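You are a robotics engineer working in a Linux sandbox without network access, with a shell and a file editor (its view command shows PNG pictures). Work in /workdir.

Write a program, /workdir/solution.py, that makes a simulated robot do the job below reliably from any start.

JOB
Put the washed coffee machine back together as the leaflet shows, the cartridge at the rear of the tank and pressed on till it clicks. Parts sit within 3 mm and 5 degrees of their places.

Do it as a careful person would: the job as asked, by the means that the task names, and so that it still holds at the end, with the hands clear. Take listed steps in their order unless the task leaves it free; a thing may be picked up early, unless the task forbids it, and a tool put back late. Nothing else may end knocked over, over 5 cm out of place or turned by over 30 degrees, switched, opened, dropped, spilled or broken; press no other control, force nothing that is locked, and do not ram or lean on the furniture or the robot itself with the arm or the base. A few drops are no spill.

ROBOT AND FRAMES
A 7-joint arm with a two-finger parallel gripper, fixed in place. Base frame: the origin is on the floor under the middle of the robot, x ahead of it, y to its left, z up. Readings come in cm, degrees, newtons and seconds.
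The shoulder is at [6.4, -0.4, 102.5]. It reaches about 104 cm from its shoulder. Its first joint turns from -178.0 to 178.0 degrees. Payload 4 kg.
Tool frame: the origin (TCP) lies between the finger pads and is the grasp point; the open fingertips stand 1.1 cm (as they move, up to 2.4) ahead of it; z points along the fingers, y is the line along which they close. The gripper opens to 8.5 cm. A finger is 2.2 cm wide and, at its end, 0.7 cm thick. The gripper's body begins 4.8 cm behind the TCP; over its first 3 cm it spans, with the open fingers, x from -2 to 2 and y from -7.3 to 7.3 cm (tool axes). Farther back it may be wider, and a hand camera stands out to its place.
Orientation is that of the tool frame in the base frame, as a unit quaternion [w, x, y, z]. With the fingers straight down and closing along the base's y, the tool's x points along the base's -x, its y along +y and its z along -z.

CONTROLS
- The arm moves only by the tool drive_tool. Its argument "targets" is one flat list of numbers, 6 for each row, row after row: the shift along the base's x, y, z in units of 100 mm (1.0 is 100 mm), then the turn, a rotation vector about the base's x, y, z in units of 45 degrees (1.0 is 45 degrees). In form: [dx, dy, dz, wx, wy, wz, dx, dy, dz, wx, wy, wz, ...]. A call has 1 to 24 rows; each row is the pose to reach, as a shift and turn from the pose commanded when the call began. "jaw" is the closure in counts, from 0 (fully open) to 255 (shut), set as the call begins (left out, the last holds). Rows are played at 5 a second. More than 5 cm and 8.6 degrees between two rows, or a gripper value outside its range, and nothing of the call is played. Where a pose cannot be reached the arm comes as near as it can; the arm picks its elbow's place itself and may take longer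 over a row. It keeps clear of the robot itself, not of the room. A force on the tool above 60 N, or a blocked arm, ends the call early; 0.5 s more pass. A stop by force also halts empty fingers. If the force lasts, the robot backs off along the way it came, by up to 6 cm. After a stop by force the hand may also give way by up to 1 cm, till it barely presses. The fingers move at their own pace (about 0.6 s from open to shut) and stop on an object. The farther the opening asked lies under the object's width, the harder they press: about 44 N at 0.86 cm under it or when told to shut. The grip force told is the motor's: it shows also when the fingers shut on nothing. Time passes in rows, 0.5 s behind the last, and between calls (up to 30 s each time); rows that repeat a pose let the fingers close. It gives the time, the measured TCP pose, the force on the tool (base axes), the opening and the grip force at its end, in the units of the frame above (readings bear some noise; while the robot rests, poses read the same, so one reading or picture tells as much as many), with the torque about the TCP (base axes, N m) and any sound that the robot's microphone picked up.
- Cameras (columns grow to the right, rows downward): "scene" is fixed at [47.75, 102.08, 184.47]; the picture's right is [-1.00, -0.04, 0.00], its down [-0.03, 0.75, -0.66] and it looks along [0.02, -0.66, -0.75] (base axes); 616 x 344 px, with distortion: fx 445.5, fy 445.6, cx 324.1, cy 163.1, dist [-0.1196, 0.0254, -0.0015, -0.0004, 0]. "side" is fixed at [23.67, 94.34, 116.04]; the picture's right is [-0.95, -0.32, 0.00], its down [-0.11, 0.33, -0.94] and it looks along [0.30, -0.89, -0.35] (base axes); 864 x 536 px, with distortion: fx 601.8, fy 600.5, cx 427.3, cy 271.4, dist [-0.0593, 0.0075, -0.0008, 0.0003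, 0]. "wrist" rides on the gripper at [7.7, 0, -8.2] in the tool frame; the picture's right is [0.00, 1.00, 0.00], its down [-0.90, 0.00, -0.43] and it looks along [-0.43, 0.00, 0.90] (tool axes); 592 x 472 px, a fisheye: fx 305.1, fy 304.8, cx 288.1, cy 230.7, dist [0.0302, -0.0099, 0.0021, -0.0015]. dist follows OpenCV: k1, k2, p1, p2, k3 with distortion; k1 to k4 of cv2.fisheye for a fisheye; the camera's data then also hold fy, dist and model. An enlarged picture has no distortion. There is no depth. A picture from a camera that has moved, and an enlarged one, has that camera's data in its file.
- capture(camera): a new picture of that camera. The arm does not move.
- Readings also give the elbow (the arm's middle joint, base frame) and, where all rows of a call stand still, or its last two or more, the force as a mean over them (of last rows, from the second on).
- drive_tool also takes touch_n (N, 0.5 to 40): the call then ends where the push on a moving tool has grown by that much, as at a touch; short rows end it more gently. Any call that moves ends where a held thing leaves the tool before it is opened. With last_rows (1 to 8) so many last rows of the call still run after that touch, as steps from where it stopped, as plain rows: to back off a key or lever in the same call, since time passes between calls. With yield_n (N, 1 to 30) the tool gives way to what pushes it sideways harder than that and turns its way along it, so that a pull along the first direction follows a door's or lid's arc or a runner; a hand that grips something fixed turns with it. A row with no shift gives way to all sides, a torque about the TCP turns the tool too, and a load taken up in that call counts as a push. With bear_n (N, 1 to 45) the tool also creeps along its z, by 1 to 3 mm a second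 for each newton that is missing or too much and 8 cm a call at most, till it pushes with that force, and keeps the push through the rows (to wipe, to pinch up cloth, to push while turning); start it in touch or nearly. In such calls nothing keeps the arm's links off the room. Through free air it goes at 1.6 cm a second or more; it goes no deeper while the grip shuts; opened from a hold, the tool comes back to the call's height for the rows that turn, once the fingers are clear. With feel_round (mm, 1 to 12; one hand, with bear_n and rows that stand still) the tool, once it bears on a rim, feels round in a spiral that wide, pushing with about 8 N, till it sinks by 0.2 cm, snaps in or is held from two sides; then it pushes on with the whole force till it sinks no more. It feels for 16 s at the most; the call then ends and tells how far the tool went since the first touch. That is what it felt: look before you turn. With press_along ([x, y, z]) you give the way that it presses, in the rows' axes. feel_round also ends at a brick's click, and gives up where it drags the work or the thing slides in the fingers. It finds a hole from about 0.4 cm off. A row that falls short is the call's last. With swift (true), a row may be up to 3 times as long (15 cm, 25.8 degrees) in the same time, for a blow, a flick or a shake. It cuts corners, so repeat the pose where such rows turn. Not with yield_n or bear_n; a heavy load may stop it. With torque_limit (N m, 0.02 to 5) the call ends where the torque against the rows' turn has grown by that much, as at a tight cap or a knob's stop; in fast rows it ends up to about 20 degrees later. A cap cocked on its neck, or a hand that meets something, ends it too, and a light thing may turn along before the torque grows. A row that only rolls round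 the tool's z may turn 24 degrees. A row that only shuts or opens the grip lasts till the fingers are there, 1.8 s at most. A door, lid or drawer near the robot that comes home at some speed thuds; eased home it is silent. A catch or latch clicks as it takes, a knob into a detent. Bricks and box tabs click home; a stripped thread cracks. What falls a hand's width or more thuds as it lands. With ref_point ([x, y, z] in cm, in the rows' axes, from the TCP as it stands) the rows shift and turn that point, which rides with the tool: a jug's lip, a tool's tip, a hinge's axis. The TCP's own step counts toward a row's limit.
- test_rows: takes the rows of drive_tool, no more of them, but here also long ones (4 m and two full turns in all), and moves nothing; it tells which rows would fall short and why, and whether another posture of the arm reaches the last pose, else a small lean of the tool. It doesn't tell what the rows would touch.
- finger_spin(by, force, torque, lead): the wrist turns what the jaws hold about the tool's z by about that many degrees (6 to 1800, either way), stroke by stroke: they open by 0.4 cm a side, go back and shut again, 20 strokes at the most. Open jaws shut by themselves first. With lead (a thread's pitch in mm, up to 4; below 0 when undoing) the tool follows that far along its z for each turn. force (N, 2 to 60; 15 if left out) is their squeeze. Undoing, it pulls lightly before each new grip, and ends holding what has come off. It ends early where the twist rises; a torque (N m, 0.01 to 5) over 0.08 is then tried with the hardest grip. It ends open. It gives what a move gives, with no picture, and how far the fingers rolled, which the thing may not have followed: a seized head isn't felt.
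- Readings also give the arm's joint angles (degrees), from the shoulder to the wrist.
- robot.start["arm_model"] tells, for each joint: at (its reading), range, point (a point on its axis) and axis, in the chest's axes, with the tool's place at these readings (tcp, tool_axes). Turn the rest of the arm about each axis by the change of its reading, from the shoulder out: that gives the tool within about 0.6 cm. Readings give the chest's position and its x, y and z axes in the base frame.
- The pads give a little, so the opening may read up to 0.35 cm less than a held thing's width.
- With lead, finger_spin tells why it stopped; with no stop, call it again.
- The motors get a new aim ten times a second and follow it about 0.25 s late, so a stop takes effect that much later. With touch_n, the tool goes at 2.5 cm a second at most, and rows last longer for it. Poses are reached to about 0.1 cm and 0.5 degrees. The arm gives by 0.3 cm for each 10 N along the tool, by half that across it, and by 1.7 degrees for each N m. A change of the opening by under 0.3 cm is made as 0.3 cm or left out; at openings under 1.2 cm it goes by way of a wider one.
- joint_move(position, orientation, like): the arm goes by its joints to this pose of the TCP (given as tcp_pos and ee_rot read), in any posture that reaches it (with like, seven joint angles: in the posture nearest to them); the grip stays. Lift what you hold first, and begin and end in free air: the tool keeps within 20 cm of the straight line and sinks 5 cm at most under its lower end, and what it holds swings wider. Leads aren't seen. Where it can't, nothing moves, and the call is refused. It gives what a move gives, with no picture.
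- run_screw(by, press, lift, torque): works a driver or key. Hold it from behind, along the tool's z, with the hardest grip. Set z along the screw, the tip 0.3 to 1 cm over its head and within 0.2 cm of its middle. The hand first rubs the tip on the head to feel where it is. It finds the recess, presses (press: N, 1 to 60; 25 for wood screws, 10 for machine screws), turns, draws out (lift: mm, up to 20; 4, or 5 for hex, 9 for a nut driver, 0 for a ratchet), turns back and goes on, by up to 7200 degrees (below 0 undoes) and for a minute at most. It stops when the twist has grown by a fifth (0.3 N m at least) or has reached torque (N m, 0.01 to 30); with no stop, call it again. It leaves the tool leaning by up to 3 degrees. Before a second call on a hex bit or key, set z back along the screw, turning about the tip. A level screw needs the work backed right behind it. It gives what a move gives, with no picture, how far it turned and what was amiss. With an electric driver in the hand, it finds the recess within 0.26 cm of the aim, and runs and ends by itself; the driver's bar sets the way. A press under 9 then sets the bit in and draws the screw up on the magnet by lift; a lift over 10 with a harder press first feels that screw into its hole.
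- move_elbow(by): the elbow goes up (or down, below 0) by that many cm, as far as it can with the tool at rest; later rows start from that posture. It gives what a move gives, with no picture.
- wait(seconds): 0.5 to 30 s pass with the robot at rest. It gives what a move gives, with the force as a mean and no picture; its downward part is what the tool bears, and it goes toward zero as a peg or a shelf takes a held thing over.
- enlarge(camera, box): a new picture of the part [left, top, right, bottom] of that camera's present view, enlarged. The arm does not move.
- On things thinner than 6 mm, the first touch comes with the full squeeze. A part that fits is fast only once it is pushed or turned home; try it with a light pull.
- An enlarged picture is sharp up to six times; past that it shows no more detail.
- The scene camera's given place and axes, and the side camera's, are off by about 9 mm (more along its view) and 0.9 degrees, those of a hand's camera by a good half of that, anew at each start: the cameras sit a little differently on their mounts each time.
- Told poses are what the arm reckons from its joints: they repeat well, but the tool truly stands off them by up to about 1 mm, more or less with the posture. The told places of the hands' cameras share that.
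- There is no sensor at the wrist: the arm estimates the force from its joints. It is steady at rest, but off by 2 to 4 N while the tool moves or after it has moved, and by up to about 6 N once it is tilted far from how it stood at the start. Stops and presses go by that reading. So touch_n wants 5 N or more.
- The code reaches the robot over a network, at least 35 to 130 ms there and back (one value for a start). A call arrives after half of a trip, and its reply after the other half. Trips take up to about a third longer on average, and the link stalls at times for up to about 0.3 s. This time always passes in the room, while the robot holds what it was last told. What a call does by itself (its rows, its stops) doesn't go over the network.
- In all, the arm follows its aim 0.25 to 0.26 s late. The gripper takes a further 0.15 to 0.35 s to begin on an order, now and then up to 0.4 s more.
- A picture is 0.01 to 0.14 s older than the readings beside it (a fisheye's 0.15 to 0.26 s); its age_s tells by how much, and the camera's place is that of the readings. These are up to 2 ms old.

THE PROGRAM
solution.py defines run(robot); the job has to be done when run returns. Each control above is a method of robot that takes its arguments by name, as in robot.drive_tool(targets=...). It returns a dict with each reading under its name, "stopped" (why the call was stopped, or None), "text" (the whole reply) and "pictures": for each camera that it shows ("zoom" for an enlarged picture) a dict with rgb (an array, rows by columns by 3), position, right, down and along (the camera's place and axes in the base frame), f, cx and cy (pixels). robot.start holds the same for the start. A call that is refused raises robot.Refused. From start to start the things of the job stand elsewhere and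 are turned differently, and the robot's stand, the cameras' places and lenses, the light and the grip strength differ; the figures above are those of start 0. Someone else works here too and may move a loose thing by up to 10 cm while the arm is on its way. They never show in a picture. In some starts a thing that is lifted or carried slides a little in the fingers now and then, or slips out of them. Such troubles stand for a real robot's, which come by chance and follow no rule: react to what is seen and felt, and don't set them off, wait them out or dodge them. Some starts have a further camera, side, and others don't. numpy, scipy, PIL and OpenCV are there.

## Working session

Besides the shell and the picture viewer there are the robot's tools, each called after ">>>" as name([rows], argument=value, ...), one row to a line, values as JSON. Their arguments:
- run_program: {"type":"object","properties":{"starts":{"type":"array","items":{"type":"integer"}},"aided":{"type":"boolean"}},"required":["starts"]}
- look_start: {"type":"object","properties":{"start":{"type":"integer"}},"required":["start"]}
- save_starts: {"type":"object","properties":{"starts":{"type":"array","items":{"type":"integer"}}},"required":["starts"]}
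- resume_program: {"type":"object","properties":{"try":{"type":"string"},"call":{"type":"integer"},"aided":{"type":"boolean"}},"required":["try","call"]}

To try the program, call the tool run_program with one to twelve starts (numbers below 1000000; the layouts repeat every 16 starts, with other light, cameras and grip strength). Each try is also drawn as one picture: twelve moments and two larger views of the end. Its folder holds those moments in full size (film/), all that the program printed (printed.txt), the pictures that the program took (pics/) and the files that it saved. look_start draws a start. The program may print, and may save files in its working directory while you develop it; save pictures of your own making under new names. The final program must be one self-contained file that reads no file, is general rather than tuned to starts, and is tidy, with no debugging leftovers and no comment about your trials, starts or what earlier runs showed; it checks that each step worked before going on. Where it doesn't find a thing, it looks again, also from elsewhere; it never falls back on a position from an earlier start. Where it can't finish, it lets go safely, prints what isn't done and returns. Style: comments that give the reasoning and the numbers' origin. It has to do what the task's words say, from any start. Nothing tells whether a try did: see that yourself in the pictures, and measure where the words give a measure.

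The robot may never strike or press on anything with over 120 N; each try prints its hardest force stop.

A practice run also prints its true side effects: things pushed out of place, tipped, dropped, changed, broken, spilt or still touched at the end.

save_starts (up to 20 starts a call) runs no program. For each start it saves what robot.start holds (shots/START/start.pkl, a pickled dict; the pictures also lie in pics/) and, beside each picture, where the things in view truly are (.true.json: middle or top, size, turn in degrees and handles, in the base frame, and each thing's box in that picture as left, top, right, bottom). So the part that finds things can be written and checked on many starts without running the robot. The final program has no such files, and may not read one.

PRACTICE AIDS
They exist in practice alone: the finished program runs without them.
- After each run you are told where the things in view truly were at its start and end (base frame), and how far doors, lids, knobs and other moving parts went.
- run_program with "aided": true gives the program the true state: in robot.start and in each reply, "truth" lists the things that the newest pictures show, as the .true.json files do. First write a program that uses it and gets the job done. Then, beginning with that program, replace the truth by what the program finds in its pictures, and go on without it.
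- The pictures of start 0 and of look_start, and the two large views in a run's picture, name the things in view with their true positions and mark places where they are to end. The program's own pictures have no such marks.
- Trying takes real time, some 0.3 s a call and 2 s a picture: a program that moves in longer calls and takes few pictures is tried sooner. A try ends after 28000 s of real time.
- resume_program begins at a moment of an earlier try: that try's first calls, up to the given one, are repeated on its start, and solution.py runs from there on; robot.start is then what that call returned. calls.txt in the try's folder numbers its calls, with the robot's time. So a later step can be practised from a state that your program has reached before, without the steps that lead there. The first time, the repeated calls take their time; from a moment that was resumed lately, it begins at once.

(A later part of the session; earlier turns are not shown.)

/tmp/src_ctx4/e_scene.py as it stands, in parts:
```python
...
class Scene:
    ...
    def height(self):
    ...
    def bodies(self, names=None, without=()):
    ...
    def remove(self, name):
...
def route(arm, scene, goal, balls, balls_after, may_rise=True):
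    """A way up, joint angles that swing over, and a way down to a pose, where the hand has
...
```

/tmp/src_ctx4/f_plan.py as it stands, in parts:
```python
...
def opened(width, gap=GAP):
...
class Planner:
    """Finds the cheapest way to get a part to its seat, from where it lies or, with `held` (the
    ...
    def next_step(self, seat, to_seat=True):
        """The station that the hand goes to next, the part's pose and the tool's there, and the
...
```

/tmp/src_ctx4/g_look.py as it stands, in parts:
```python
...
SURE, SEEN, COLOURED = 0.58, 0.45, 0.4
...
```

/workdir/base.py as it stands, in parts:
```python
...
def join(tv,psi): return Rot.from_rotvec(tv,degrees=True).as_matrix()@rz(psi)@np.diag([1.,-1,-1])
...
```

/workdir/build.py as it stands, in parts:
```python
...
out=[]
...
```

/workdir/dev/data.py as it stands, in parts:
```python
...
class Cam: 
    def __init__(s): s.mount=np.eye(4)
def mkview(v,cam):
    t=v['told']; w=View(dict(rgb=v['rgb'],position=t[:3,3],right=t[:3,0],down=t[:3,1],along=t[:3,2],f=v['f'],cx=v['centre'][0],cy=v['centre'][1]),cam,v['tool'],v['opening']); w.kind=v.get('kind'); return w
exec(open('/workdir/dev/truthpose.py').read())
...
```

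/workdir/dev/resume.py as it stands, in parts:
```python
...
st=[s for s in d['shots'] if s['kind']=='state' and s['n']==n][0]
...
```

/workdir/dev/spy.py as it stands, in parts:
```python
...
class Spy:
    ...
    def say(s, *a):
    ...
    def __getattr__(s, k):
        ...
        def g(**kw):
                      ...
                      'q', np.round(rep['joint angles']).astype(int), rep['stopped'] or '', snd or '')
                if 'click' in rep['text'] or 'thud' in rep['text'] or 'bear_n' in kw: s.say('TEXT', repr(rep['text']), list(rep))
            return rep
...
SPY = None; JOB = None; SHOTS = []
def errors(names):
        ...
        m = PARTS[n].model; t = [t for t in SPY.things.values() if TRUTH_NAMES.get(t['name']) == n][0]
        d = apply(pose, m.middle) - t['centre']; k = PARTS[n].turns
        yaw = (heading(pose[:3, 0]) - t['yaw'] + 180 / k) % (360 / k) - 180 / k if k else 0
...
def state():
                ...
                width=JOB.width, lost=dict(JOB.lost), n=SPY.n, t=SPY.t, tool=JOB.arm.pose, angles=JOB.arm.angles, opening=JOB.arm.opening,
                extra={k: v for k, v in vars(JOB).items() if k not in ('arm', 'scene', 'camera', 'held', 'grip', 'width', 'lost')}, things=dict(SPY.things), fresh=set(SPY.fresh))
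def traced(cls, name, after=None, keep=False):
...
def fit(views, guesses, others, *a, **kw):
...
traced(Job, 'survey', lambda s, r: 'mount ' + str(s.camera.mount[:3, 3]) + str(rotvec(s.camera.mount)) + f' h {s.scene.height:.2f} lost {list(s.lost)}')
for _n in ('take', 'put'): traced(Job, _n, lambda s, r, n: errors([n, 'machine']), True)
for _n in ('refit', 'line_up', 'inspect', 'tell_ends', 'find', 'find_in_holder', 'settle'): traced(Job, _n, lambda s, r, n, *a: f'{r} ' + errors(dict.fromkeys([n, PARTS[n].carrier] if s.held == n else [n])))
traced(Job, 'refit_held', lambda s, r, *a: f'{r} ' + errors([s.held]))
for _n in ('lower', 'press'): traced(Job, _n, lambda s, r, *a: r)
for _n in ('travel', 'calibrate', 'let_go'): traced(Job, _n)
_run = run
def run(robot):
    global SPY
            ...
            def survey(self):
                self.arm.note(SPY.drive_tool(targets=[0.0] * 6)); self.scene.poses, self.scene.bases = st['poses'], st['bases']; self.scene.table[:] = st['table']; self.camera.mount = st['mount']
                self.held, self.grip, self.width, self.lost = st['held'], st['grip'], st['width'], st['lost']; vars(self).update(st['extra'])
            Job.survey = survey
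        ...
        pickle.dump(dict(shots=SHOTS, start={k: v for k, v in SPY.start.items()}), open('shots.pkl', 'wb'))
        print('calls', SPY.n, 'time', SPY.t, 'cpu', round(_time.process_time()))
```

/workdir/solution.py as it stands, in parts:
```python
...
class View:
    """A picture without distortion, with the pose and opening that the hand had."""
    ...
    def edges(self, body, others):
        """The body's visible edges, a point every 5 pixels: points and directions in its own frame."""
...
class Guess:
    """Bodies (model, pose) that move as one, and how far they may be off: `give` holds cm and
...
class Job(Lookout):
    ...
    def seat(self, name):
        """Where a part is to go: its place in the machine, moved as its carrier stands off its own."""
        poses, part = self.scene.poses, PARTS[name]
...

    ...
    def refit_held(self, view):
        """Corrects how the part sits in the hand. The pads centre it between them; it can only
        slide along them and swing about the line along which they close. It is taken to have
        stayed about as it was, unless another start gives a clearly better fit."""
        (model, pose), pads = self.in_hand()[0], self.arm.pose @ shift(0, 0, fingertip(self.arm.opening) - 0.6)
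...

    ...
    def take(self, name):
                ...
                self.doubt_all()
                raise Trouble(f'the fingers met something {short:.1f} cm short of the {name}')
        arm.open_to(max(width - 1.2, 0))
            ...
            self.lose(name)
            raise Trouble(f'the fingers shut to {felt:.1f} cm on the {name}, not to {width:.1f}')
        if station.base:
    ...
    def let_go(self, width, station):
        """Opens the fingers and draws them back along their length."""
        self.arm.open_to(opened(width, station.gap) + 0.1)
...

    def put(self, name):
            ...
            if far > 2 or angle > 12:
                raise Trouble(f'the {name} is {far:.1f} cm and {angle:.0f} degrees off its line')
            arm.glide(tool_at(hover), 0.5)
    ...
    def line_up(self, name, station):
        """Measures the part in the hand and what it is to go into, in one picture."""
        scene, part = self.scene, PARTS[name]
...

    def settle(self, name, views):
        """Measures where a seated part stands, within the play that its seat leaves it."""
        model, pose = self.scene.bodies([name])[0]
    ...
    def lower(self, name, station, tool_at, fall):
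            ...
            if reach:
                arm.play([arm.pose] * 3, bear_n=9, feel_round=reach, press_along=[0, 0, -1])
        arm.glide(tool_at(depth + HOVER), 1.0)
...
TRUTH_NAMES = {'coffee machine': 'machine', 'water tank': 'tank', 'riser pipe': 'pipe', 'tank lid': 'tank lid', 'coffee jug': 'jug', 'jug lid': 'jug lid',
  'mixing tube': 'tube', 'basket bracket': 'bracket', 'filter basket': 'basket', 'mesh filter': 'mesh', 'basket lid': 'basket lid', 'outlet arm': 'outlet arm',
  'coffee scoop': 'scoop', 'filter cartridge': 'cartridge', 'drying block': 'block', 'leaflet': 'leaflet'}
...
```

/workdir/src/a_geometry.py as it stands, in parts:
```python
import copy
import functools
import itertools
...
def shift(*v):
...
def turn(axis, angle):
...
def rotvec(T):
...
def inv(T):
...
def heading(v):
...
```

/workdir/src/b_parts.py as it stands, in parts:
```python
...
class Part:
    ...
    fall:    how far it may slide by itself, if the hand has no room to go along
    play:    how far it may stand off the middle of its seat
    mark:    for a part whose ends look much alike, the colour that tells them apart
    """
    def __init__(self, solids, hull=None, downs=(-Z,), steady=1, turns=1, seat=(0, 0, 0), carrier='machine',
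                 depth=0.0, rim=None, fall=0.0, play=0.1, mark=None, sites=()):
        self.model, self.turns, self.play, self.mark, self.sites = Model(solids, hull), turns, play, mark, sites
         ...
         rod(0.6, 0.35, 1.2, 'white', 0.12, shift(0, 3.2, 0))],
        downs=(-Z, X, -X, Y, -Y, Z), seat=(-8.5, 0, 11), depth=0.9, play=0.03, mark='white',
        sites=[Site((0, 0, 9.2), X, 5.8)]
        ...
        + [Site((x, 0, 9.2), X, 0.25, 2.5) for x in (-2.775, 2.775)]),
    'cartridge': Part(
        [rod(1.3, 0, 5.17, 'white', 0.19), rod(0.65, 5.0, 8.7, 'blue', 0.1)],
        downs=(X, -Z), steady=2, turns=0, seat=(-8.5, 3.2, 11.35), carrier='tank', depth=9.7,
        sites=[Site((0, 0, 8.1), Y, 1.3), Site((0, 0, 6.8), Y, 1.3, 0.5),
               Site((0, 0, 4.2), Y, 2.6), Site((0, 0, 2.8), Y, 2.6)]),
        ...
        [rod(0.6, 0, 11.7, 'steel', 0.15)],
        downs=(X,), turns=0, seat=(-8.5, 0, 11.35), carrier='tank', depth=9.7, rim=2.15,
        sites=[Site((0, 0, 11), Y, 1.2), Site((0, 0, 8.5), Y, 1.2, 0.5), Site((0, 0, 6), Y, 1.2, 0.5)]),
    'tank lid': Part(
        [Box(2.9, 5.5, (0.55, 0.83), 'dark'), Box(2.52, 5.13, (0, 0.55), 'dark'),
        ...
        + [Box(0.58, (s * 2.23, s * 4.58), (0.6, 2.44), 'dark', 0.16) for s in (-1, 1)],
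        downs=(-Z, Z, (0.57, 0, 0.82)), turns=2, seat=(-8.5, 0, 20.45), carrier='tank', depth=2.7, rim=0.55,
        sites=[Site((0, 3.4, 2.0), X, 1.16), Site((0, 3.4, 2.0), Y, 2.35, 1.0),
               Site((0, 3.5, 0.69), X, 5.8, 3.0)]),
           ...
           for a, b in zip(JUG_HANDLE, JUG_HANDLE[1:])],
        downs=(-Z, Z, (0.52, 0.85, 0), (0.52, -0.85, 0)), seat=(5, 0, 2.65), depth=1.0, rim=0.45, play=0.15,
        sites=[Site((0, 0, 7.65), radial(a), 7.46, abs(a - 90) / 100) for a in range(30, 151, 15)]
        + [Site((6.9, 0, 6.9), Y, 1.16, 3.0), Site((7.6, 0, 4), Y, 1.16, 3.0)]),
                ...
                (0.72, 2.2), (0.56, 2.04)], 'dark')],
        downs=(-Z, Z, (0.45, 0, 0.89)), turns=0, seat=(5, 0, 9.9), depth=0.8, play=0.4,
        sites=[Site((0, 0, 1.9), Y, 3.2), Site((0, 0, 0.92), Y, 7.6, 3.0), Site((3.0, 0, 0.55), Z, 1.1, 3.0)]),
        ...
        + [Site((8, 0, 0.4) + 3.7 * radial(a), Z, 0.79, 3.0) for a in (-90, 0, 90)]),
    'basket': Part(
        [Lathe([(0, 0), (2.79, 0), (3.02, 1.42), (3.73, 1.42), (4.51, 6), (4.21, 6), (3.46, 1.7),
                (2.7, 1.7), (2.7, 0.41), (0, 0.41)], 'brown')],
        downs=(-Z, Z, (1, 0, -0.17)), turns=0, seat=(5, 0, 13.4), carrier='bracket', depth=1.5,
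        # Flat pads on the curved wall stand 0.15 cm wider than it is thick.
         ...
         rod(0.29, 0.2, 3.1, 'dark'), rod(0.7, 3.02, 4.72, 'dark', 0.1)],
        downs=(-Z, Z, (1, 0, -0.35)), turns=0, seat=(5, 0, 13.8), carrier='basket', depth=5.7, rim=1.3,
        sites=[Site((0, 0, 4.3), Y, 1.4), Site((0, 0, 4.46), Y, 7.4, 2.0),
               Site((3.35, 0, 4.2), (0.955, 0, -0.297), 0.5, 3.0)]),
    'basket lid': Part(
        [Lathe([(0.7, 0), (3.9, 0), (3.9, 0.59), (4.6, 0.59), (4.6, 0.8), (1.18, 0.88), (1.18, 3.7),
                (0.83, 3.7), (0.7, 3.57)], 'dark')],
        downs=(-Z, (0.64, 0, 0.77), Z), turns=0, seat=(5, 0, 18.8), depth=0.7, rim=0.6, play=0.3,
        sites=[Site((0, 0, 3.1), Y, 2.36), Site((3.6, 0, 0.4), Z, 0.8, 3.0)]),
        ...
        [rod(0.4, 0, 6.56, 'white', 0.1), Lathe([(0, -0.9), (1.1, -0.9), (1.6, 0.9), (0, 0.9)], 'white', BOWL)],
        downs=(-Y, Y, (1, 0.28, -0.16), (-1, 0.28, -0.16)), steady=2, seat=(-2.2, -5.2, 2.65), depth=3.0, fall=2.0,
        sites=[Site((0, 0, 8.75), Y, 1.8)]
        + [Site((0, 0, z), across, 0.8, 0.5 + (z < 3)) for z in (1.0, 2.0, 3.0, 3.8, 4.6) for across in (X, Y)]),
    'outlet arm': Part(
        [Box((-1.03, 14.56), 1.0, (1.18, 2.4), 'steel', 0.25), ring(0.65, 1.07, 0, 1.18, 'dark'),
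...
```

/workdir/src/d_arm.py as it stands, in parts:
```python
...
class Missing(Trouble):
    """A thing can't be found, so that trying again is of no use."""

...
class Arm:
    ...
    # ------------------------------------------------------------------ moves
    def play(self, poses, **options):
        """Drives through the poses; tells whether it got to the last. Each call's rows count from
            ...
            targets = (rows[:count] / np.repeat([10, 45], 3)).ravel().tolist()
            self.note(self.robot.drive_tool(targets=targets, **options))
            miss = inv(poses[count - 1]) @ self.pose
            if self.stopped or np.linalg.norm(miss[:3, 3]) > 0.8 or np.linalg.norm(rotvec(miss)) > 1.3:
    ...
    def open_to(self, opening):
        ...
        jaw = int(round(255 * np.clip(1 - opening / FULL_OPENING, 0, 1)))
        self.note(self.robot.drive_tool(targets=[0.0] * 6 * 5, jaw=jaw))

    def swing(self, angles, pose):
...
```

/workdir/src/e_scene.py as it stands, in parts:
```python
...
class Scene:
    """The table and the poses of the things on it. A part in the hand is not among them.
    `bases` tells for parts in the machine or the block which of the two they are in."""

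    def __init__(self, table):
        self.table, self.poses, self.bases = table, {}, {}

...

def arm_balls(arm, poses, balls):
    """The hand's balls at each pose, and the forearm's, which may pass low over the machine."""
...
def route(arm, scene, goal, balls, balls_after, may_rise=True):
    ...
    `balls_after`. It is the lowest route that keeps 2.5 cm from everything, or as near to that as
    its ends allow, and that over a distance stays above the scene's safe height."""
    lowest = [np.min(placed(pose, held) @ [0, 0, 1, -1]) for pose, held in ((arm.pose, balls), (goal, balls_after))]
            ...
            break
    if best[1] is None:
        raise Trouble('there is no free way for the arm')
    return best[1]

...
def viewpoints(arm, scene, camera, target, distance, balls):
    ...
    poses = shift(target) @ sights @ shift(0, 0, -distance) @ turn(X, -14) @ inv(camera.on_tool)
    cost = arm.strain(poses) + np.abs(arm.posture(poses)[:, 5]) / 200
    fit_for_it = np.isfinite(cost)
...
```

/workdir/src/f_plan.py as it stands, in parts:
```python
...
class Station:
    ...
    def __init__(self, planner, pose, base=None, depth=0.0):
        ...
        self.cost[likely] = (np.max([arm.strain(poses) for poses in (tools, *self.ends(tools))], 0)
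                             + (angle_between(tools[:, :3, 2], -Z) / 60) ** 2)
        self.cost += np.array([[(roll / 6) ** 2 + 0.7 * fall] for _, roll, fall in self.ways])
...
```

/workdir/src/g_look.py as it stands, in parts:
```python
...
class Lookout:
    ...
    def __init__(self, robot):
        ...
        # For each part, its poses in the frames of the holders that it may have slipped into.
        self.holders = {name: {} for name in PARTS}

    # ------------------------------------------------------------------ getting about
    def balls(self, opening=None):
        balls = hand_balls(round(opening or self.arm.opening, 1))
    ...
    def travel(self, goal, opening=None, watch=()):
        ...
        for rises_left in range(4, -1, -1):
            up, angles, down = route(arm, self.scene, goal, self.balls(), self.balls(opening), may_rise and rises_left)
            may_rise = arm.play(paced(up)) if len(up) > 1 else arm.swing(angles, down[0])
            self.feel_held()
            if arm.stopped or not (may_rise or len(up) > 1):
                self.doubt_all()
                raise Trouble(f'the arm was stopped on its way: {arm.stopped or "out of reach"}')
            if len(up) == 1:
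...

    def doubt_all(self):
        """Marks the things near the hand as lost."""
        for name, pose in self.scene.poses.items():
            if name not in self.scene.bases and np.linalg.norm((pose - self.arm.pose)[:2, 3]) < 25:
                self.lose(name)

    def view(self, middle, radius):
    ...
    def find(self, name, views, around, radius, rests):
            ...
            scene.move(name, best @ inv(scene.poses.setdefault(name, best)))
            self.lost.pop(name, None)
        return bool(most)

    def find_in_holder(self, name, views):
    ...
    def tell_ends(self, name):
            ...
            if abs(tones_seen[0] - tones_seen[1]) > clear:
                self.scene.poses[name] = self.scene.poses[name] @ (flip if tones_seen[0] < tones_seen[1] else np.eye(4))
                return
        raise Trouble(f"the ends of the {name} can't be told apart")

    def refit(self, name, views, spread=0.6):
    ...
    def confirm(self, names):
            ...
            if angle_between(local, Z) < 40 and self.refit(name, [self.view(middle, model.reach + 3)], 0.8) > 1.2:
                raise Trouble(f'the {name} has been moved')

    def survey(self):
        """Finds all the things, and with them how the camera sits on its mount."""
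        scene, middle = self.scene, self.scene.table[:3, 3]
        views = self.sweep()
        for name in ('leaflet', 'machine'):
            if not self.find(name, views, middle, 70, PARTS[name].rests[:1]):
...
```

```bash
cd /workdir && python3 - <<'E'
def sub(f, a, b, n=1):
    s=open(f).read(); assert s.count(a)>=1, (f,a); open(f,'w').write(s.replace(a,b) if n==0 else s.replace(a,b,n))
f='src/b_parts.py'
sub(f,"    play:    how far it may stand off the middle of its seat\n","    play:    how far it can shift (cm), lean and turn (degrees) in its seat\n")
sub(f,"play=0.1, mark=None","play=(0.1, 1, 1.5), mark=None")
sub(f,"depth=0.9, play=0.03,","depth=0.9, play=(0.1, 0, 1),")
sub(f,"carrier='tank', depth=9.7,\n        sites=[Site((0, 0, 8.1)","carrier='tank', depth=9.7, play=(0.03, 5, 0),\n        sites=[Site((0, 0, 8.1)")
sub(f,"depth=9.7, rim=2.15,","depth=9.7, rim=2.15, play=(0.05, 3, 0),")
sub(f,"depth=2.7, rim=0.55,","depth=2.7, rim=0.55,\n        play=(0.13, 0, 1.5),")
sub(f,"seat=(5, 0, 2.65), depth=1.0, rim=0.45, play=0.15,","seat=(5, 0, 2.65), depth=1.0, rim=0.45,\n        play=(0.15, 0, 5),")
sub(f,"depth=0.8, play=0.4,","depth=0.8, play=(0.4, 0, 0),")
sub(f,"seat=(5, 0, 13.4), carrier='bracket', depth=1.5,","seat=(5, 0, 13.27), carrier='bracket', depth=1.6,")
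sub(f,"seat=(5, 0, 13.8), carrier='basket'","seat=(5, 0, 13.67), carrier='basket'")
sub(f,"seat=(5, 0, 18.8), depth=0.7, rim=0.6, play=0.3,","seat=(5, 0, 18.68), depth=0.7, rim=0.6, play=(0.3, 1, 0),")
sub(f,"steady=2, seat=(-2.2, -5.2, 2.65), depth=3.0, fall=2.0,","steady=2, seat=(-2.2, -5.2, 2.65), depth=3.0, fall=2.0,\n        play=(0.06, 3, 8),")
sub(f,"    'basket': Part(","    # The bracket sags by a degree on its post, so what it carries sits 0.13 cm low.\n    'basket': Part(")

f='src/d_arm.py'
sub(f,'''            self.note(self.robot.drive_tool(targets=targets, **options))
            miss''','''            self.drive(targets=targets, **options)
            miss''')
sub(f,'''        self.note(self.robot.drive_tool(targets=[0.0] * 6 * 5, jaw=jaw))
''','''        self.drive(targets=[0.0] * 6 * 5, jaw=jaw)

    def bear(self, force, **options):
        """Presses straight down with that force for 1.6 s."""
        self.drive(targets=[0.0] * 6 * 8, bear_n=force, press_along=[0, 0, -1], **options)
''')
sub(f,'''    def play(self, poses''','''    def drive(self, **arguments):
        try:
            self.note(self.robot.drive_tool(**arguments))
        except self.robot.Refused as refusal:
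            raise Trouble(f'a move was refused: {refusal}')

    def play(self, poses''')

f='src/e_scene.py'
sub(f,'''def arm_balls(''','''def shunning(poses, failed):
    """An added cost for tool poses within 2 cm and 15 degrees of ones that led to trouble."""
    return sum(2.0 * ((np.linalg.norm(poses[:, :3, 3] - pose[:3, 3], axis=1) < 2)
                      & (np.sum(poses[:, :3, :3] * pose[:3, :3], (1, 2)) > 1 + 2 * np.cos(np.radians(15))))
               for pose in failed)


def arm_balls(''')
sub(f,'''    `bases` tells for parts in the machine or the block which of the two they are in."""''','''    `bases` tells for parts in the machine or the block which of the two they are in.
    `failed` holds tool poses at which something went wrong."""''')
sub(f,"self.table, self.poses, self.bases = table, {}, {}","self.table, self.poses, self.bases, self.failed = table, {}, {}, []")
sub(f,"cost = arm.strain(poses) + np.abs(arm.posture(poses)[:, 5]) / 200","cost = arm.strain(poses) + np.abs(arm.posture(poses)[:, 5]) / 200 + shunning(poses, scene.failed)")

f='src/f_plan.py'
sub(f,"+ (angle_between(tools[:, :3, 2], -Z) / 60) ** 2)","+ (angle_between(tools[:, :3, 2], -Z) / 60) ** 2 + shunning(tools, planner.scene.failed))")

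f='src/g_look.py'
sub(f,'''        self.holders = {name: {} for name in PARTS}
''','''        self.holders = {name: {} for name in PARTS}
        # The parts whose ends have been told apart, and whether the hand has met something.
        self.ends_told, self.bumped = set(), False
''')
sub(f,'''            up, angles, down = route(arm, self.scene, goal, self.balls(), self.balls(opening), may_rise and rises_left)
''','''            way = route(arm, self.scene, goal, self.balls(), self.balls(opening), may_rise and rises_left)
            if way is None:
                self.scene.failed.append(goal)
                arm.glide(shift(0, 0, 2) @ arm.pose if self.held else arm.pose @ shift(0, 0, -2), touch_n=BUMP)
                raise Trouble('there is no free way for the arm')
            up, angles, down = way
''')
sub(f,'''                self.doubt_all()
                raise Trouble(f'the arm was stopped on its way: {arm.stopped or "out of reach"}')''','''                raise self.bump(goal, f'the arm was stopped on its way: {arm.stopped or "out of reach"}')''')
sub(f,'''            self.doubt_all()
            raise Trouble('the hand met something on its way down')''','''            raise self.bump(goal, 'the hand met something on its way down')''')
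sub(f,'''    def doubt_all(self):
        """Marks the things near the hand as lost."""
        for name, pose in self.scene.poses.items():
            if name not in self.scene.bases and np.linalg.norm((pose - self.arm.pose)[:2, 3]) < 25:
                self.lose(name)
''','''    def bump(self, goal, message):
        """The trouble of a hand that didn't get to its goal. Things near it are then in doubt."""
        self.scene.failed.append(goal)
        self.bumped = True
        for name, pose in self.scene.poses.items():
            if name not in self.scene.bases and np.linalg.norm((pose - self.arm.pose)[:2, 3]) < 25:
                self.lose(name)
        return Trouble(message)
''')
sub(f,'''            self.lost.pop(name, None)
        return bool(most)''','''            self.lost.pop(name, None)
            self.ends_told.discard(name)
        return bool(most)''')
sub(f,'''else np.eye(4))
                return
''','''else np.eye(4))
                self.ends_told.add(name)
                return
''')
sub(f,'''        scene, middle = self.scene, self.scene.table[:3, 3]
        views = self.sweep()''','''        scene, middle = self.scene, self.scene.table[:3, 3]
        scene.poses, scene.bases, self.lost = {}, {}, {}
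        views = self.sweep()''')
f='src/e_scene.py'
sub(f,'''    if best[1] is None:
        raise Trouble('there is no free way for the arm')
''','')
sub(f,'''its ends allow, and that over a distance stays above the scene's safe height."""''','''its ends allow, and that over a distance stays above the scene's safe height. None if none is free."""''')
E
cat > src/h_job.py <<'E'
from g_look import *


# ----------------------------------------------------------------------------------------
# The job.
# ----------------------------------------------------------------------------------------
# The force reading is off by up to 4 N in motion, so a touch counts from this much (N) on.
TOUCH = 7.0
# Steps of a quarter centimetre (cm a row): the arm runs on by one and a quarter after a touch, 10 N.
CREEP = 0.25
# A part waits this far (cm) over the rim of its seat while the camera lines it up.
HOVER = 1.2
# The job allows 0.3 cm and 5 degrees; this leaves room for the camera's error.
WITHIN = (0.23, 3.7)


class Job(Lookout):
    def __init__(self, robot):
        super().__init__(robot)
        self.surveyed = self.reviewed = self.clicked = False
        # For each part in the machine that has been checked: whether it sits well.
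        self.checked = {}
        # How often each part has missed its seat, and how often it has been set right there.
        self.misses, self.mends = dict.fromkeys(ORDER, 0), dict.fromkeys(ORDER, 0)

    # ------------------------------------------------------------------ seats
    def in_machine(self, name):
        return self.scene.bases.get(name) == 'machine'

    def seat(self, name):
        """Where a part is to go: its place in the machine, moved as its carrier stands off its own."""
        poses, part = self.scene.poses, PARTS[name]
        pose = poses['machine'] @ part.seat
        if not self.in_machine(part.carrier):
            return pose
        carrier = PARTS[part.carrier]
        entry = apply(part.seat, part.rim * Z)
        origin = apply(poses[part.carrier] @ inv(carrier.seat), entry) if carrier.turns else apply(
            poses[part.carrier], (0, 0, entry[2] - carrier.seat[2, 3]))
        towards = poses[part.carrier if carrier.turns else 'machine'][:3, 0]
        if name == 'outlet arm':
            towards = apply(poses['basket lid'], 3.7 * Z) - origin
        return shift(*origin[:2], pose[2, 3]) @ turn(Z, heading(towards))

    def station_pose(self, name, station):
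        if station.base == 'block':
            return self.scene.poses['block'] @ inv(station.planner.block) @ station.pose
        return self.seat(name) if station.base else station.pose

    def settle(self, name, views):
        """Measures where a seated part stands, within the play that its seat leaves it."""
        part = PARTS[name]
        seat = self.scene.poses['machine'] @ self.holders[name]['machine']
        far, lean, spin = part.play
        guess = refine(views, Guess([(part.model, seat)], [far, far, 0, lean, lean, spin * bool(part.turns)], seat),
                       self.others(name), 0.3)
        moved = inv(seat) @ guess.pose
        if guess.support > SURE and np.all(np.abs(np.r_[moved[:3, 3], rotvec(moved)]) < 2 * guess.give + 0.1):
            self.scene.poses[name] = guess.pose
            return guess.support
        return 0

    # ------------------------------------------------------------------ the part in the hand
    def refit_held(self, view):
        """Corrects how the part sits in the hand. The pads centre it between them; it can only
        slide along them and swing about the line along which they close. The camera sees a slide
        towards itself poorly, so the part is taken to have stayed unless it clearly hasn't."""
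        (model, pose), pads = self.in_hand()[0], self.arm.pose @ shift(0, 0, fingertip(self.arm.opening) - 0.6)
        others = self.scene.bodies()
        best = Guess([(model, pose)], [0.03, 0.03, 0.03, 0.3, 0.5, 0.4], pads)
        fit([view], [best], others, 0.1)
        for drop, swing in itertools.product((0, 0.6), (0, -8, 8, -18, 18)):
            start = shift(0, 0, -drop) @ pads @ turn(Y, swing) @ inv(pads) @ pose
            guess = Guess([(model, start)], [0.2, 0.04, 0.2, 1, 3, 1.5], pads)
            fit([view], [guess], others, 0.35)
            if guess.support > best.support + 0.04:
                best = guess
            if best.support > 0.65:
                break
        if best.support > 0.35:
            self.grip = inv(best.pose) @ self.arm.pose
        return best.support

    # ------------------------------------------------------------------ taking
    def grasp(self, name):
        """Shuts the fingers on a part; returns the station that it is at."""
        arm, scene, model = self.arm, self.scene, PARTS[name].model
        station, pose, tool, width, grip = Planner(arm, scene, name).next_step(self.seat(name))
        aim = inv(scene.poses[name]) @ tool
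        try:
            self.travel(tool @ shift(0, 0, -station.approach), opened(width, station.gap), [name, 'machine'])
        except Trouble:
            scene.failed.append(tool)
            raise
        # It is looked at twice more on the way in, as it may be moved at any time.
        for back in (2.5, 0):
            middle = apply(scene.poses[name], model.middle)
            if self.refit(name, [self.view(middle, model.reach + 1.5)], 0.5) > 1.0:
                raise Trouble(f'the {name} has been moved')
            goal = scene.poses[name] @ aim
            beside = goal @ shift(0, 0, (inv(goal) @ arm.pose)[2, 3])
            rows = [*paced(line(arm.pose, beside, 2), 0.4), *paced(line(beside, goal @ shift(0, 0, -back), 2), 0.45)]
            arm.play(rows + rows[-1:], touch_n=TOUCH)
            short = -(inv(goal) @ arm.pose)[2, 3] - back
            if short > 0.3:
                arm.glide(goal @ shift(0, 0, -station.approach))
                raise self.bump(tool, f'the fingers met something {short:.1f} cm short of the {name}')
        arm.open_to(max(width - 1.2, 0))
        if not -0.45 < arm.opening - width < 0.35 or arm.opening < 0.08:
            felt = arm.opening
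            self.let_go(width, station)
            self.lose(name)
            scene.failed.append(tool)
            raise Trouble(f'the fingers shut to {felt:.1f} cm on the {name}, not to {width:.1f}')
        # The pads centre the part between them, but along them it stays where it was seen.
        miss = inv(goal) @ arm.pose
        self.grip, self.width = grip @ shift(miss[:3, 3] * [1, 0, 1]) @ turn(Y, rotvec(miss)[1]), arm.opening
        return station

    def take(self, name):
        arm, scene, model = self.arm, self.scene, PARTS[name].model
        if PARTS[name].mark and name not in self.ends_told and name not in scene.bases:
            self.tell_ends(name)
        station = self.grasp(name)
        if station.base == 'block':
            self.holders[name]['block'] = inv(scene.poses['block']) @ scene.poses[name]
        scene.remove(name)
        self.held, start = name, arm.pose
        # The heaviest part weighs a few newtons; a pull far over that means that it is caught.
        arm.glide(shift(0, 0, station.depth + HOVER) @ start, 1.0, **({'touch_n': 20} if station.base else {}))
        self.feel_held()
        if arm.stopped:
            arm.glide(start, 0.5, touch_n=BUMP)
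            self.lost[name] = apply(self.in_hand()[0][1], model.middle)
            self.let_go(self.width, station)
            raise self.bump(start, f'the {name} is caught')
        self.refit_held(self.view(apply(self.in_hand()[0][1], model.middle), model.reach + 1))

    def let_go(self, width, station):
        """Opens the fingers and draws them back along their length."""
        self.arm.open_to(opened(width, station.gap) + 0.1)
        self.held = None
        self.arm.glide(self.arm.pose @ shift(0, 0, -station.approach), 1.0)

    # ------------------------------------------------------------------ putting
    def put(self, name, to_seat):
        """Brings the held part to its seat, or to the next place on its way there."""
        arm, scene, width = self.arm, self.scene, self.width
        station, pose, tool, _, _ = Planner(arm, scene, name, (self.grip, width)).next_step(self.seat(name), to_seat)
        fall = (pose - station.pose)[2, 3]
        likeness, roll = inv(station.pose) @ shift(0, 0, -fall) @ pose, inv(pose @ self.grip) @ tool

        def tool_at(height):
            return shift(0, 0, height) @ self.station_pose(name, station) @ likeness @ self.grip @ roll

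        hover = station.depth + HOVER
        if station.base:
            self.holders[name][station.base] = inv(scene.poses[station.base]) @ station.pose @ likeness
        try:
            self.travel(tool_at(hover), watch=[station.base or 'machine'])
        except Trouble:
            scene.failed.append(tool)
            raise
        for _ in range(3):
            self.line_up(name, station)
            miss = inv(tool_at(hover)) @ arm.pose
            far, angle = np.linalg.norm(miss[:3, 3]), np.linalg.norm(rotvec(miss))
            if far > 2 or angle > 12:
                raise Trouble(f'the {name} is {far:.1f} cm and {angle:.0f} degrees off its line')
            arm.glide(tool_at(hover), 0.5)
            if far < 0.3 and angle < 1.5:
                break
        clicks, pressed_on = arm.clicks, name == 'cartridge' and station.base == 'machine'
        left = self.lower(name, station, tool_at, fall)
        if left or (pressed_on and not self.press(clicks)):
            self.misses[name] += 1
            arm.glide(tool_at(hover), 1.0, touch_n=20)
            message = f'the {name} stops {left:.1f} cm short' if left else "the cartridge doesn't click"
            raise Trouble(message) if station.base else self.bump(tool, message)
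        self.held, scene.poses[name] = None, self.station_pose(name, station) @ likeness
        if station.base:
            self.holders[name][station.base] = inv(scene.poses[station.base]) @ scene.poses[name]
            scene.bases[name] = station.base
        if pressed_on:
            self.straighten()
        self.let_go(width, station)

    def line_up(self, name, station):
        """Measures the part in the hand and what it is to go into, in one picture."""
        model, pose = self.in_hand()[0]
        entry = apply(self.station_pose(name, station), station.depth * Z)
        view = self.view((entry + apply(pose, model.middle)) / 2, max(model.reach + 2, 7))
        if self.refit_held(view) < 0.35 and station.base:
            self.misses[name] += 1
            raise Trouble(f"the {name} isn't seen where it was in the hand")
        if station.base:
            self.refit(station.base, [view], 0.35)
        if station.base == 'machine':
            for guide in (PARTS[name].carrier, {'tank lid': 'pipe', 'outlet arm': 'basket lid'}.get(name)):
                if self.in_machine(guide):
                    self.settle(guide, [view])

    def lower(self, name, station, tool_at, fall):
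        """Lowers the part by feel, and feels round where it stops on a rim. Returns how far short
        it stays, 0 if it is home."""
        arm, part = self.arm, PARTS[name]
        lead, aside = np.zeros(3), np.zeros(3)
        if name == 'tank lid' and station.base == 'machine':
            # The pipe may lean by half a centimetre; the lid's hole fetches it and sets it upright.
            lead[:2] = (apply(self.scene.poses['pipe'], 11.7 * Z) - self.seat(name)[:3, 3])[:2]
        if fall > 1 and self.misses[name]:
            # Feeling round would take the hand deeper than there is room, so each new try aims a little aside.
            aside = 0.2 * radial(137.5 * self.misses[name])
        end = fall or -0.7
        heights = np.r_[np.arange((arm.pose - tool_at(0))[2, 3], end, -CREEP), end, end]
        arm.play([shift(aside + lead * np.clip((height - 1.0) / 0.8, 0, 1)) @ tool_at(height) for height in heights],
                 touch_n=TOUCH)
        # Home and stuck are told apart half way up the rim; the cartridge has its last 0.8 cm pressed.
        slack = 0.3 if fall else min(part.rim / 2, 0.7) if station.base == 'machine' else 1.0
        slack += 0.8 * (name == 'cartridge' and station.base == 'machine')
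        for reach in (4, 7, None):
            self.feel_held()
            left = (arm.pose - tool_at(fall))[2, 3]
            if left < slack:
                return 0
            if reach is None or fall > 1 or not station.base:
                return left
            arm.bear(9, feel_round=reach)

    def press(self, clicks):
        """Presses the cartridge on, step by step up to the 45 N of the hardest push fit, till it
        clicks. Half way it feels round, as it may stand on the spigot's edge."""
        arm, top = self.arm, self.arm.pose[2, 3]
        for force in (12, 17, 22, 27, 33, 39, 45):
            # Sinking by twice the spigot's height, the hand can only be sliding down the handle.
            if arm.clicks > clicks or top - arm.pose[2, 3] > 1.7:
                break
            arm.bear(force, **({'feel_round': 4} if force == 33 else {}))
        arm.bear(5)
        self.clicked = arm.clicks > clicks
        return self.clicked

    def straighten(self):
        """The cartridge rocks on its spigot and stays as it is left, so its top is moved over its foot."""
        for _ in range(4):
            self.settle('cartridge', [self.view(apply(self.scene.poses['cartridge'], 7.5 * Z), 3.5)])
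            lean = 8.7 * self.scene.poses['cartridge'][:3, 2] * [1, 1, 0]
            if np.linalg.norm(lean) < 0.15:
                break
            self.arm.glide(shift(-lean) @ self.arm.pose, 0.3, touch_n=BUMP)
            self.scene.poses['cartridge'] = self.seat('cartridge')

    # ------------------------------------------------------------------ checking
    def measure(self, name, views):
        """Fits a part in the machine both as seated and as lying anyhow; keeps the better pose.
        Returns its support and whether it is in its place."""
        part, scene = PARTS[name], self.scene
        support = self.settle(name, views)
        free = refine(views, self.guess(name), self.others(name), 0.5)
        if free.support > max(support + 0.06, SEEN):
            support, scene.poses[name] = free.support, free.pose
        far, angle = min((offset(part.model, scene.poses[name], self.seat(name) @ likeness, part.turns)
                          for likeness in part.likenesses()), key=lambda off: off[1])
        # The pipe and the scoop lean in their sockets, which moves their middles by 0.2 cm.
        return support, far < WITHIN[0] + 0.2 * (name in ('pipe', 'scoop')) and angle < WITHIN[1]

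    def sits(self, name):
        """Whether a part sits well: by a look from where the hand is or, in doubt, from all round."""
        model, pose = self.scene.bodies([name])[0]
        support, placed_well = self.measure(name, [self.view(apply(pose, model.middle), model.reach + 2)])
        if support < GOOD or not placed_well:
            views = self.look_round(apply(pose, model.middle + model.half * Z), 26, model.reach + 4, 3)
            self.refit('machine', views)
            support, placed_well = self.measure(name, views)
        if support < SEEN:
            self.lose(name)
            raise Trouble(f'the {name} is not in its seat')
        return placed_well and (name != 'cartridge' or self.clicked)

    def review(self):
        """Looks the machine over from three sides, for parts that have come out of place."""
        views = self.look_round(apply(self.scene.poses['machine'], 13 * Z), 34, 17, 3)
        self.refit('machine', views)
        for name in filter(self.in_machine, ORDER):
            body = self.scene.bodies([name])[0]
            # A part that is mostly covered by now can't be judged again.
            if sum(len(view.edges(body, self.others(name))['points']) for view in views) > 150:
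                support, self.checked[name] = self.measure(name, views)
                if support < SEEN:
                    self.lose(name)
        self.bumped = False

    # ------------------------------------------------------------------ the steps
    def step(self):
        """Does the next thing that is to be done; tells whether there was one."""
        if not self.surveyed:
            self.survey()
            self.surveyed = True
        self.find_lost()
        self.checked = {name: well for name, well in self.checked.items() if self.in_machine(name)}
        name = next((name for name in ORDER if name not in self.checked), None)
        if self.checked and (self.bumped or not (name or self.reviewed)):
            self.review()
            self.reviewed = not name
        elif self.held:
            # After two misses the part is set down and taken again, for a grip that is known exactly.
            again = self.misses[self.held] % 3 == 2
            self.misses[self.held] += again
            self.put(self.held, to_seat=self.held == name and not again)
        elif name is None:
            return False
        elif not self.in_machine(name):
            self.take(name)
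        elif (well := self.sits(name)) or self.mends[name] >= 2:
            self.checked[name] = well
        else:
            self.mends[name] += 1
            print(f"The {name} doesn't sit well and is set right.")
            if name == 'cartridge' and self.clicked:
                station = self.grasp(name)
                self.straighten()
                self.let_go(self.width, station)
            else:
                self.take(name)
        return True

    def work(self):
        """Takes step after step. Each part is allowed eight troubles, and thirty steps in all."""
        troubles, steps = collections.Counter(), collections.Counter()
        while True:
            stage = len(self.checked)
            steps[stage] += 1
            if steps[stage] > 30 or troubles[stage] > 8:
                raise Trouble('trying again is of no use')
            try:
                if not self.step():
                    return
            except Missing:
                raise
            except Trouble as trouble:
                print(f'Trying again: {trouble}.')
                troubles[stage] += 1

    def stand_down(self):
        """Sets down what is in the hand and lifts the hand clear."""
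        arm = self.arm
        with contextlib.suppress(Trouble):
            if self.held:
                self.put(self.held, to_seat=False)
        with contextlib.suppress(Trouble):
            if self.held:
                # With no better place to be reached, it goes on whatever is under it.
                arm.glide(shift(0, 0, self.scene.height - arm.pose[2, 3]) @ arm.pose, 2 * CREEP, touch_n=TOUCH)
                arm.open_to(opened(self.width))
            arm.play(paced(arm.rise(arm.pose, 12)), touch_n=BUMP)


def run(robot):
    job = Job(robot)
    try:
        job.work()
    except Trouble as trouble:
        print(f'Stopping: {trouble}.')
        job.stand_down()
    open_steps = [name for name in ORDER if not job.checked.get(name)]
    print(f'Not done: {", ".join(open_steps)}.' if open_steps else 'The coffee machine is together again.')
E
python3 - <<'E'
def sub(f, a, b, n=1):
    s=open(f).read(); assert s.count(a)>=1, (f,a); open(f,'w').write(s.replace(a,b) if n==0 else s.replace(a,b,n))
sub('/workdir/src/a_geometry.py','import copy\n','import collections\nimport contextlib\nimport copy\n')
f='/workdir/dev/spy.py'
sub(f,"if 'click' in rep['text'] or 'thud' in rep['text'] or 'bear_n' in kw: s.say('TEXT', repr(rep['text']), list(rep))","if rep.get('heard') and rep['heard'] != 'snap': print('HEARD', s.n, rep['heard'], JOB.held)")
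sub(f,"traced(Job, _n, lambda s, r, n: errors([n, 'machine']), True)","traced(Job, _n, lambda s, r, n, *a: errors([n, 'machine']), True)")
sub(f,"'line_up', 'inspect',","'line_up', 'measure', 'sits',")
sub(f,"('travel', 'calibrate', 'let_go')","('travel', 'calibrate', 'let_go', 'review', 'straighten')")
sub(f,"        d = apply(pose, m.middle) - t['centre'];","        d = apply(pose, m.middle + (n == 'machine') * np.array([0, 0.2, -0.125])) - t['centre'];")
sub(f,"        print('calls', SPY.n,","        print(verdict()); print('calls', SPY.n,")
sub(f,"_run = run\n",'''def verdict():
    """true end places against the seats (needs aided)"""
    if not SPY.things: return ''
    for cam in ('wrist', 'scene'): SPY.capture(camera=cam)
    T = {TRUTH_NAMES.get(k): t for k, t in SPY.things.items()}
    m = T['machine']; M = shift(m['centre']) @ turn(Z, m['yaw']) @ shift(-PARTS['machine'].model.middle - [0, 0.2, -0.125]); out = []
    for n in ORDER:
        p = PARTS[n]; t = T.get(n)
        if t is None: out.append(n + ' ?'); continue
        d = apply(inv(M), t['centre']) - apply(p.seat, p.model.middle); k = p.turns
        yaw = (t['yaw'] - m['yaw'] + 180 / k) % (360 / k) - 180 / k if k else 0
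        if np.linalg.norm(d) > 0.22 or abs(yaw) > 2.5 or t.get('tilt', 0) > 2: out.append(f"{n} {d} yaw {yaw:.0f} tilt {t.get('tilt')}")
    return 'OFF: ' + '; '.join(out)
_print = print
def print(*a):
    if SPY: SPY.say('PRINT', *a)
    _print(f'[{SPY.n}]' if SPY else '', *a)
_run = run
''')
sub(f,"self.held, self.grip, self.width, self.lost = st['held'], st['grip'], st['width'], st['lost']; vars(self).update(st['extra'])","self.held, self.grip, self.width, self.lost = st['held'], st['grip'], st['width'], st['lost']; vars(self).update(st['extra'])")
sub(f,"extra={k: v for k, v in vars(JOB)","extra={k: copy.deepcopy(v) for k, v in vars(JOB)")
f='/workdir/dev/data.py'
sub(f,"    def __init__(s): s.mount=np.eye(4)","    def __init__(s): s.mount=np.eye(4)")
sub(f,"    t=v['told']; w=View(","    t=v['told']; cam.on_tool=inv(v['tool'])@t; w=View(")
E
./dv && python3 -m pyflakes solution.py 2>/dev/null | head; cat dev/resume.py
```

```text
2260 lines
"""resume.py RUN CALL : builds solution.py that goes on from the saved state at that call"""
from show import *
d=loadrun(sys.argv[1]); n=int(sys.argv[2])
st=[s for s in d['shots'] if s['kind']=='state' and s['n']==n][0]
start=dict(d['start']); start['pictures']={k:dict(v,rgb=np.asarray(v['rgb'])) for k,v in start['pictures'].items() if k!='side'}
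import zlib,base64
open('/workdir/tmp/res.py','w').write('import zlib, base64\nRESUME = zlib.decompress(base64.b64decode(%r))\n'%base64.b64encode(zlib.compress(pickle.dumps(dict(start=start,state=st)))))
os.system('cd /workdir && python3 build.py dev/truthpose.py dev/spy.py tmp/res.py')
```

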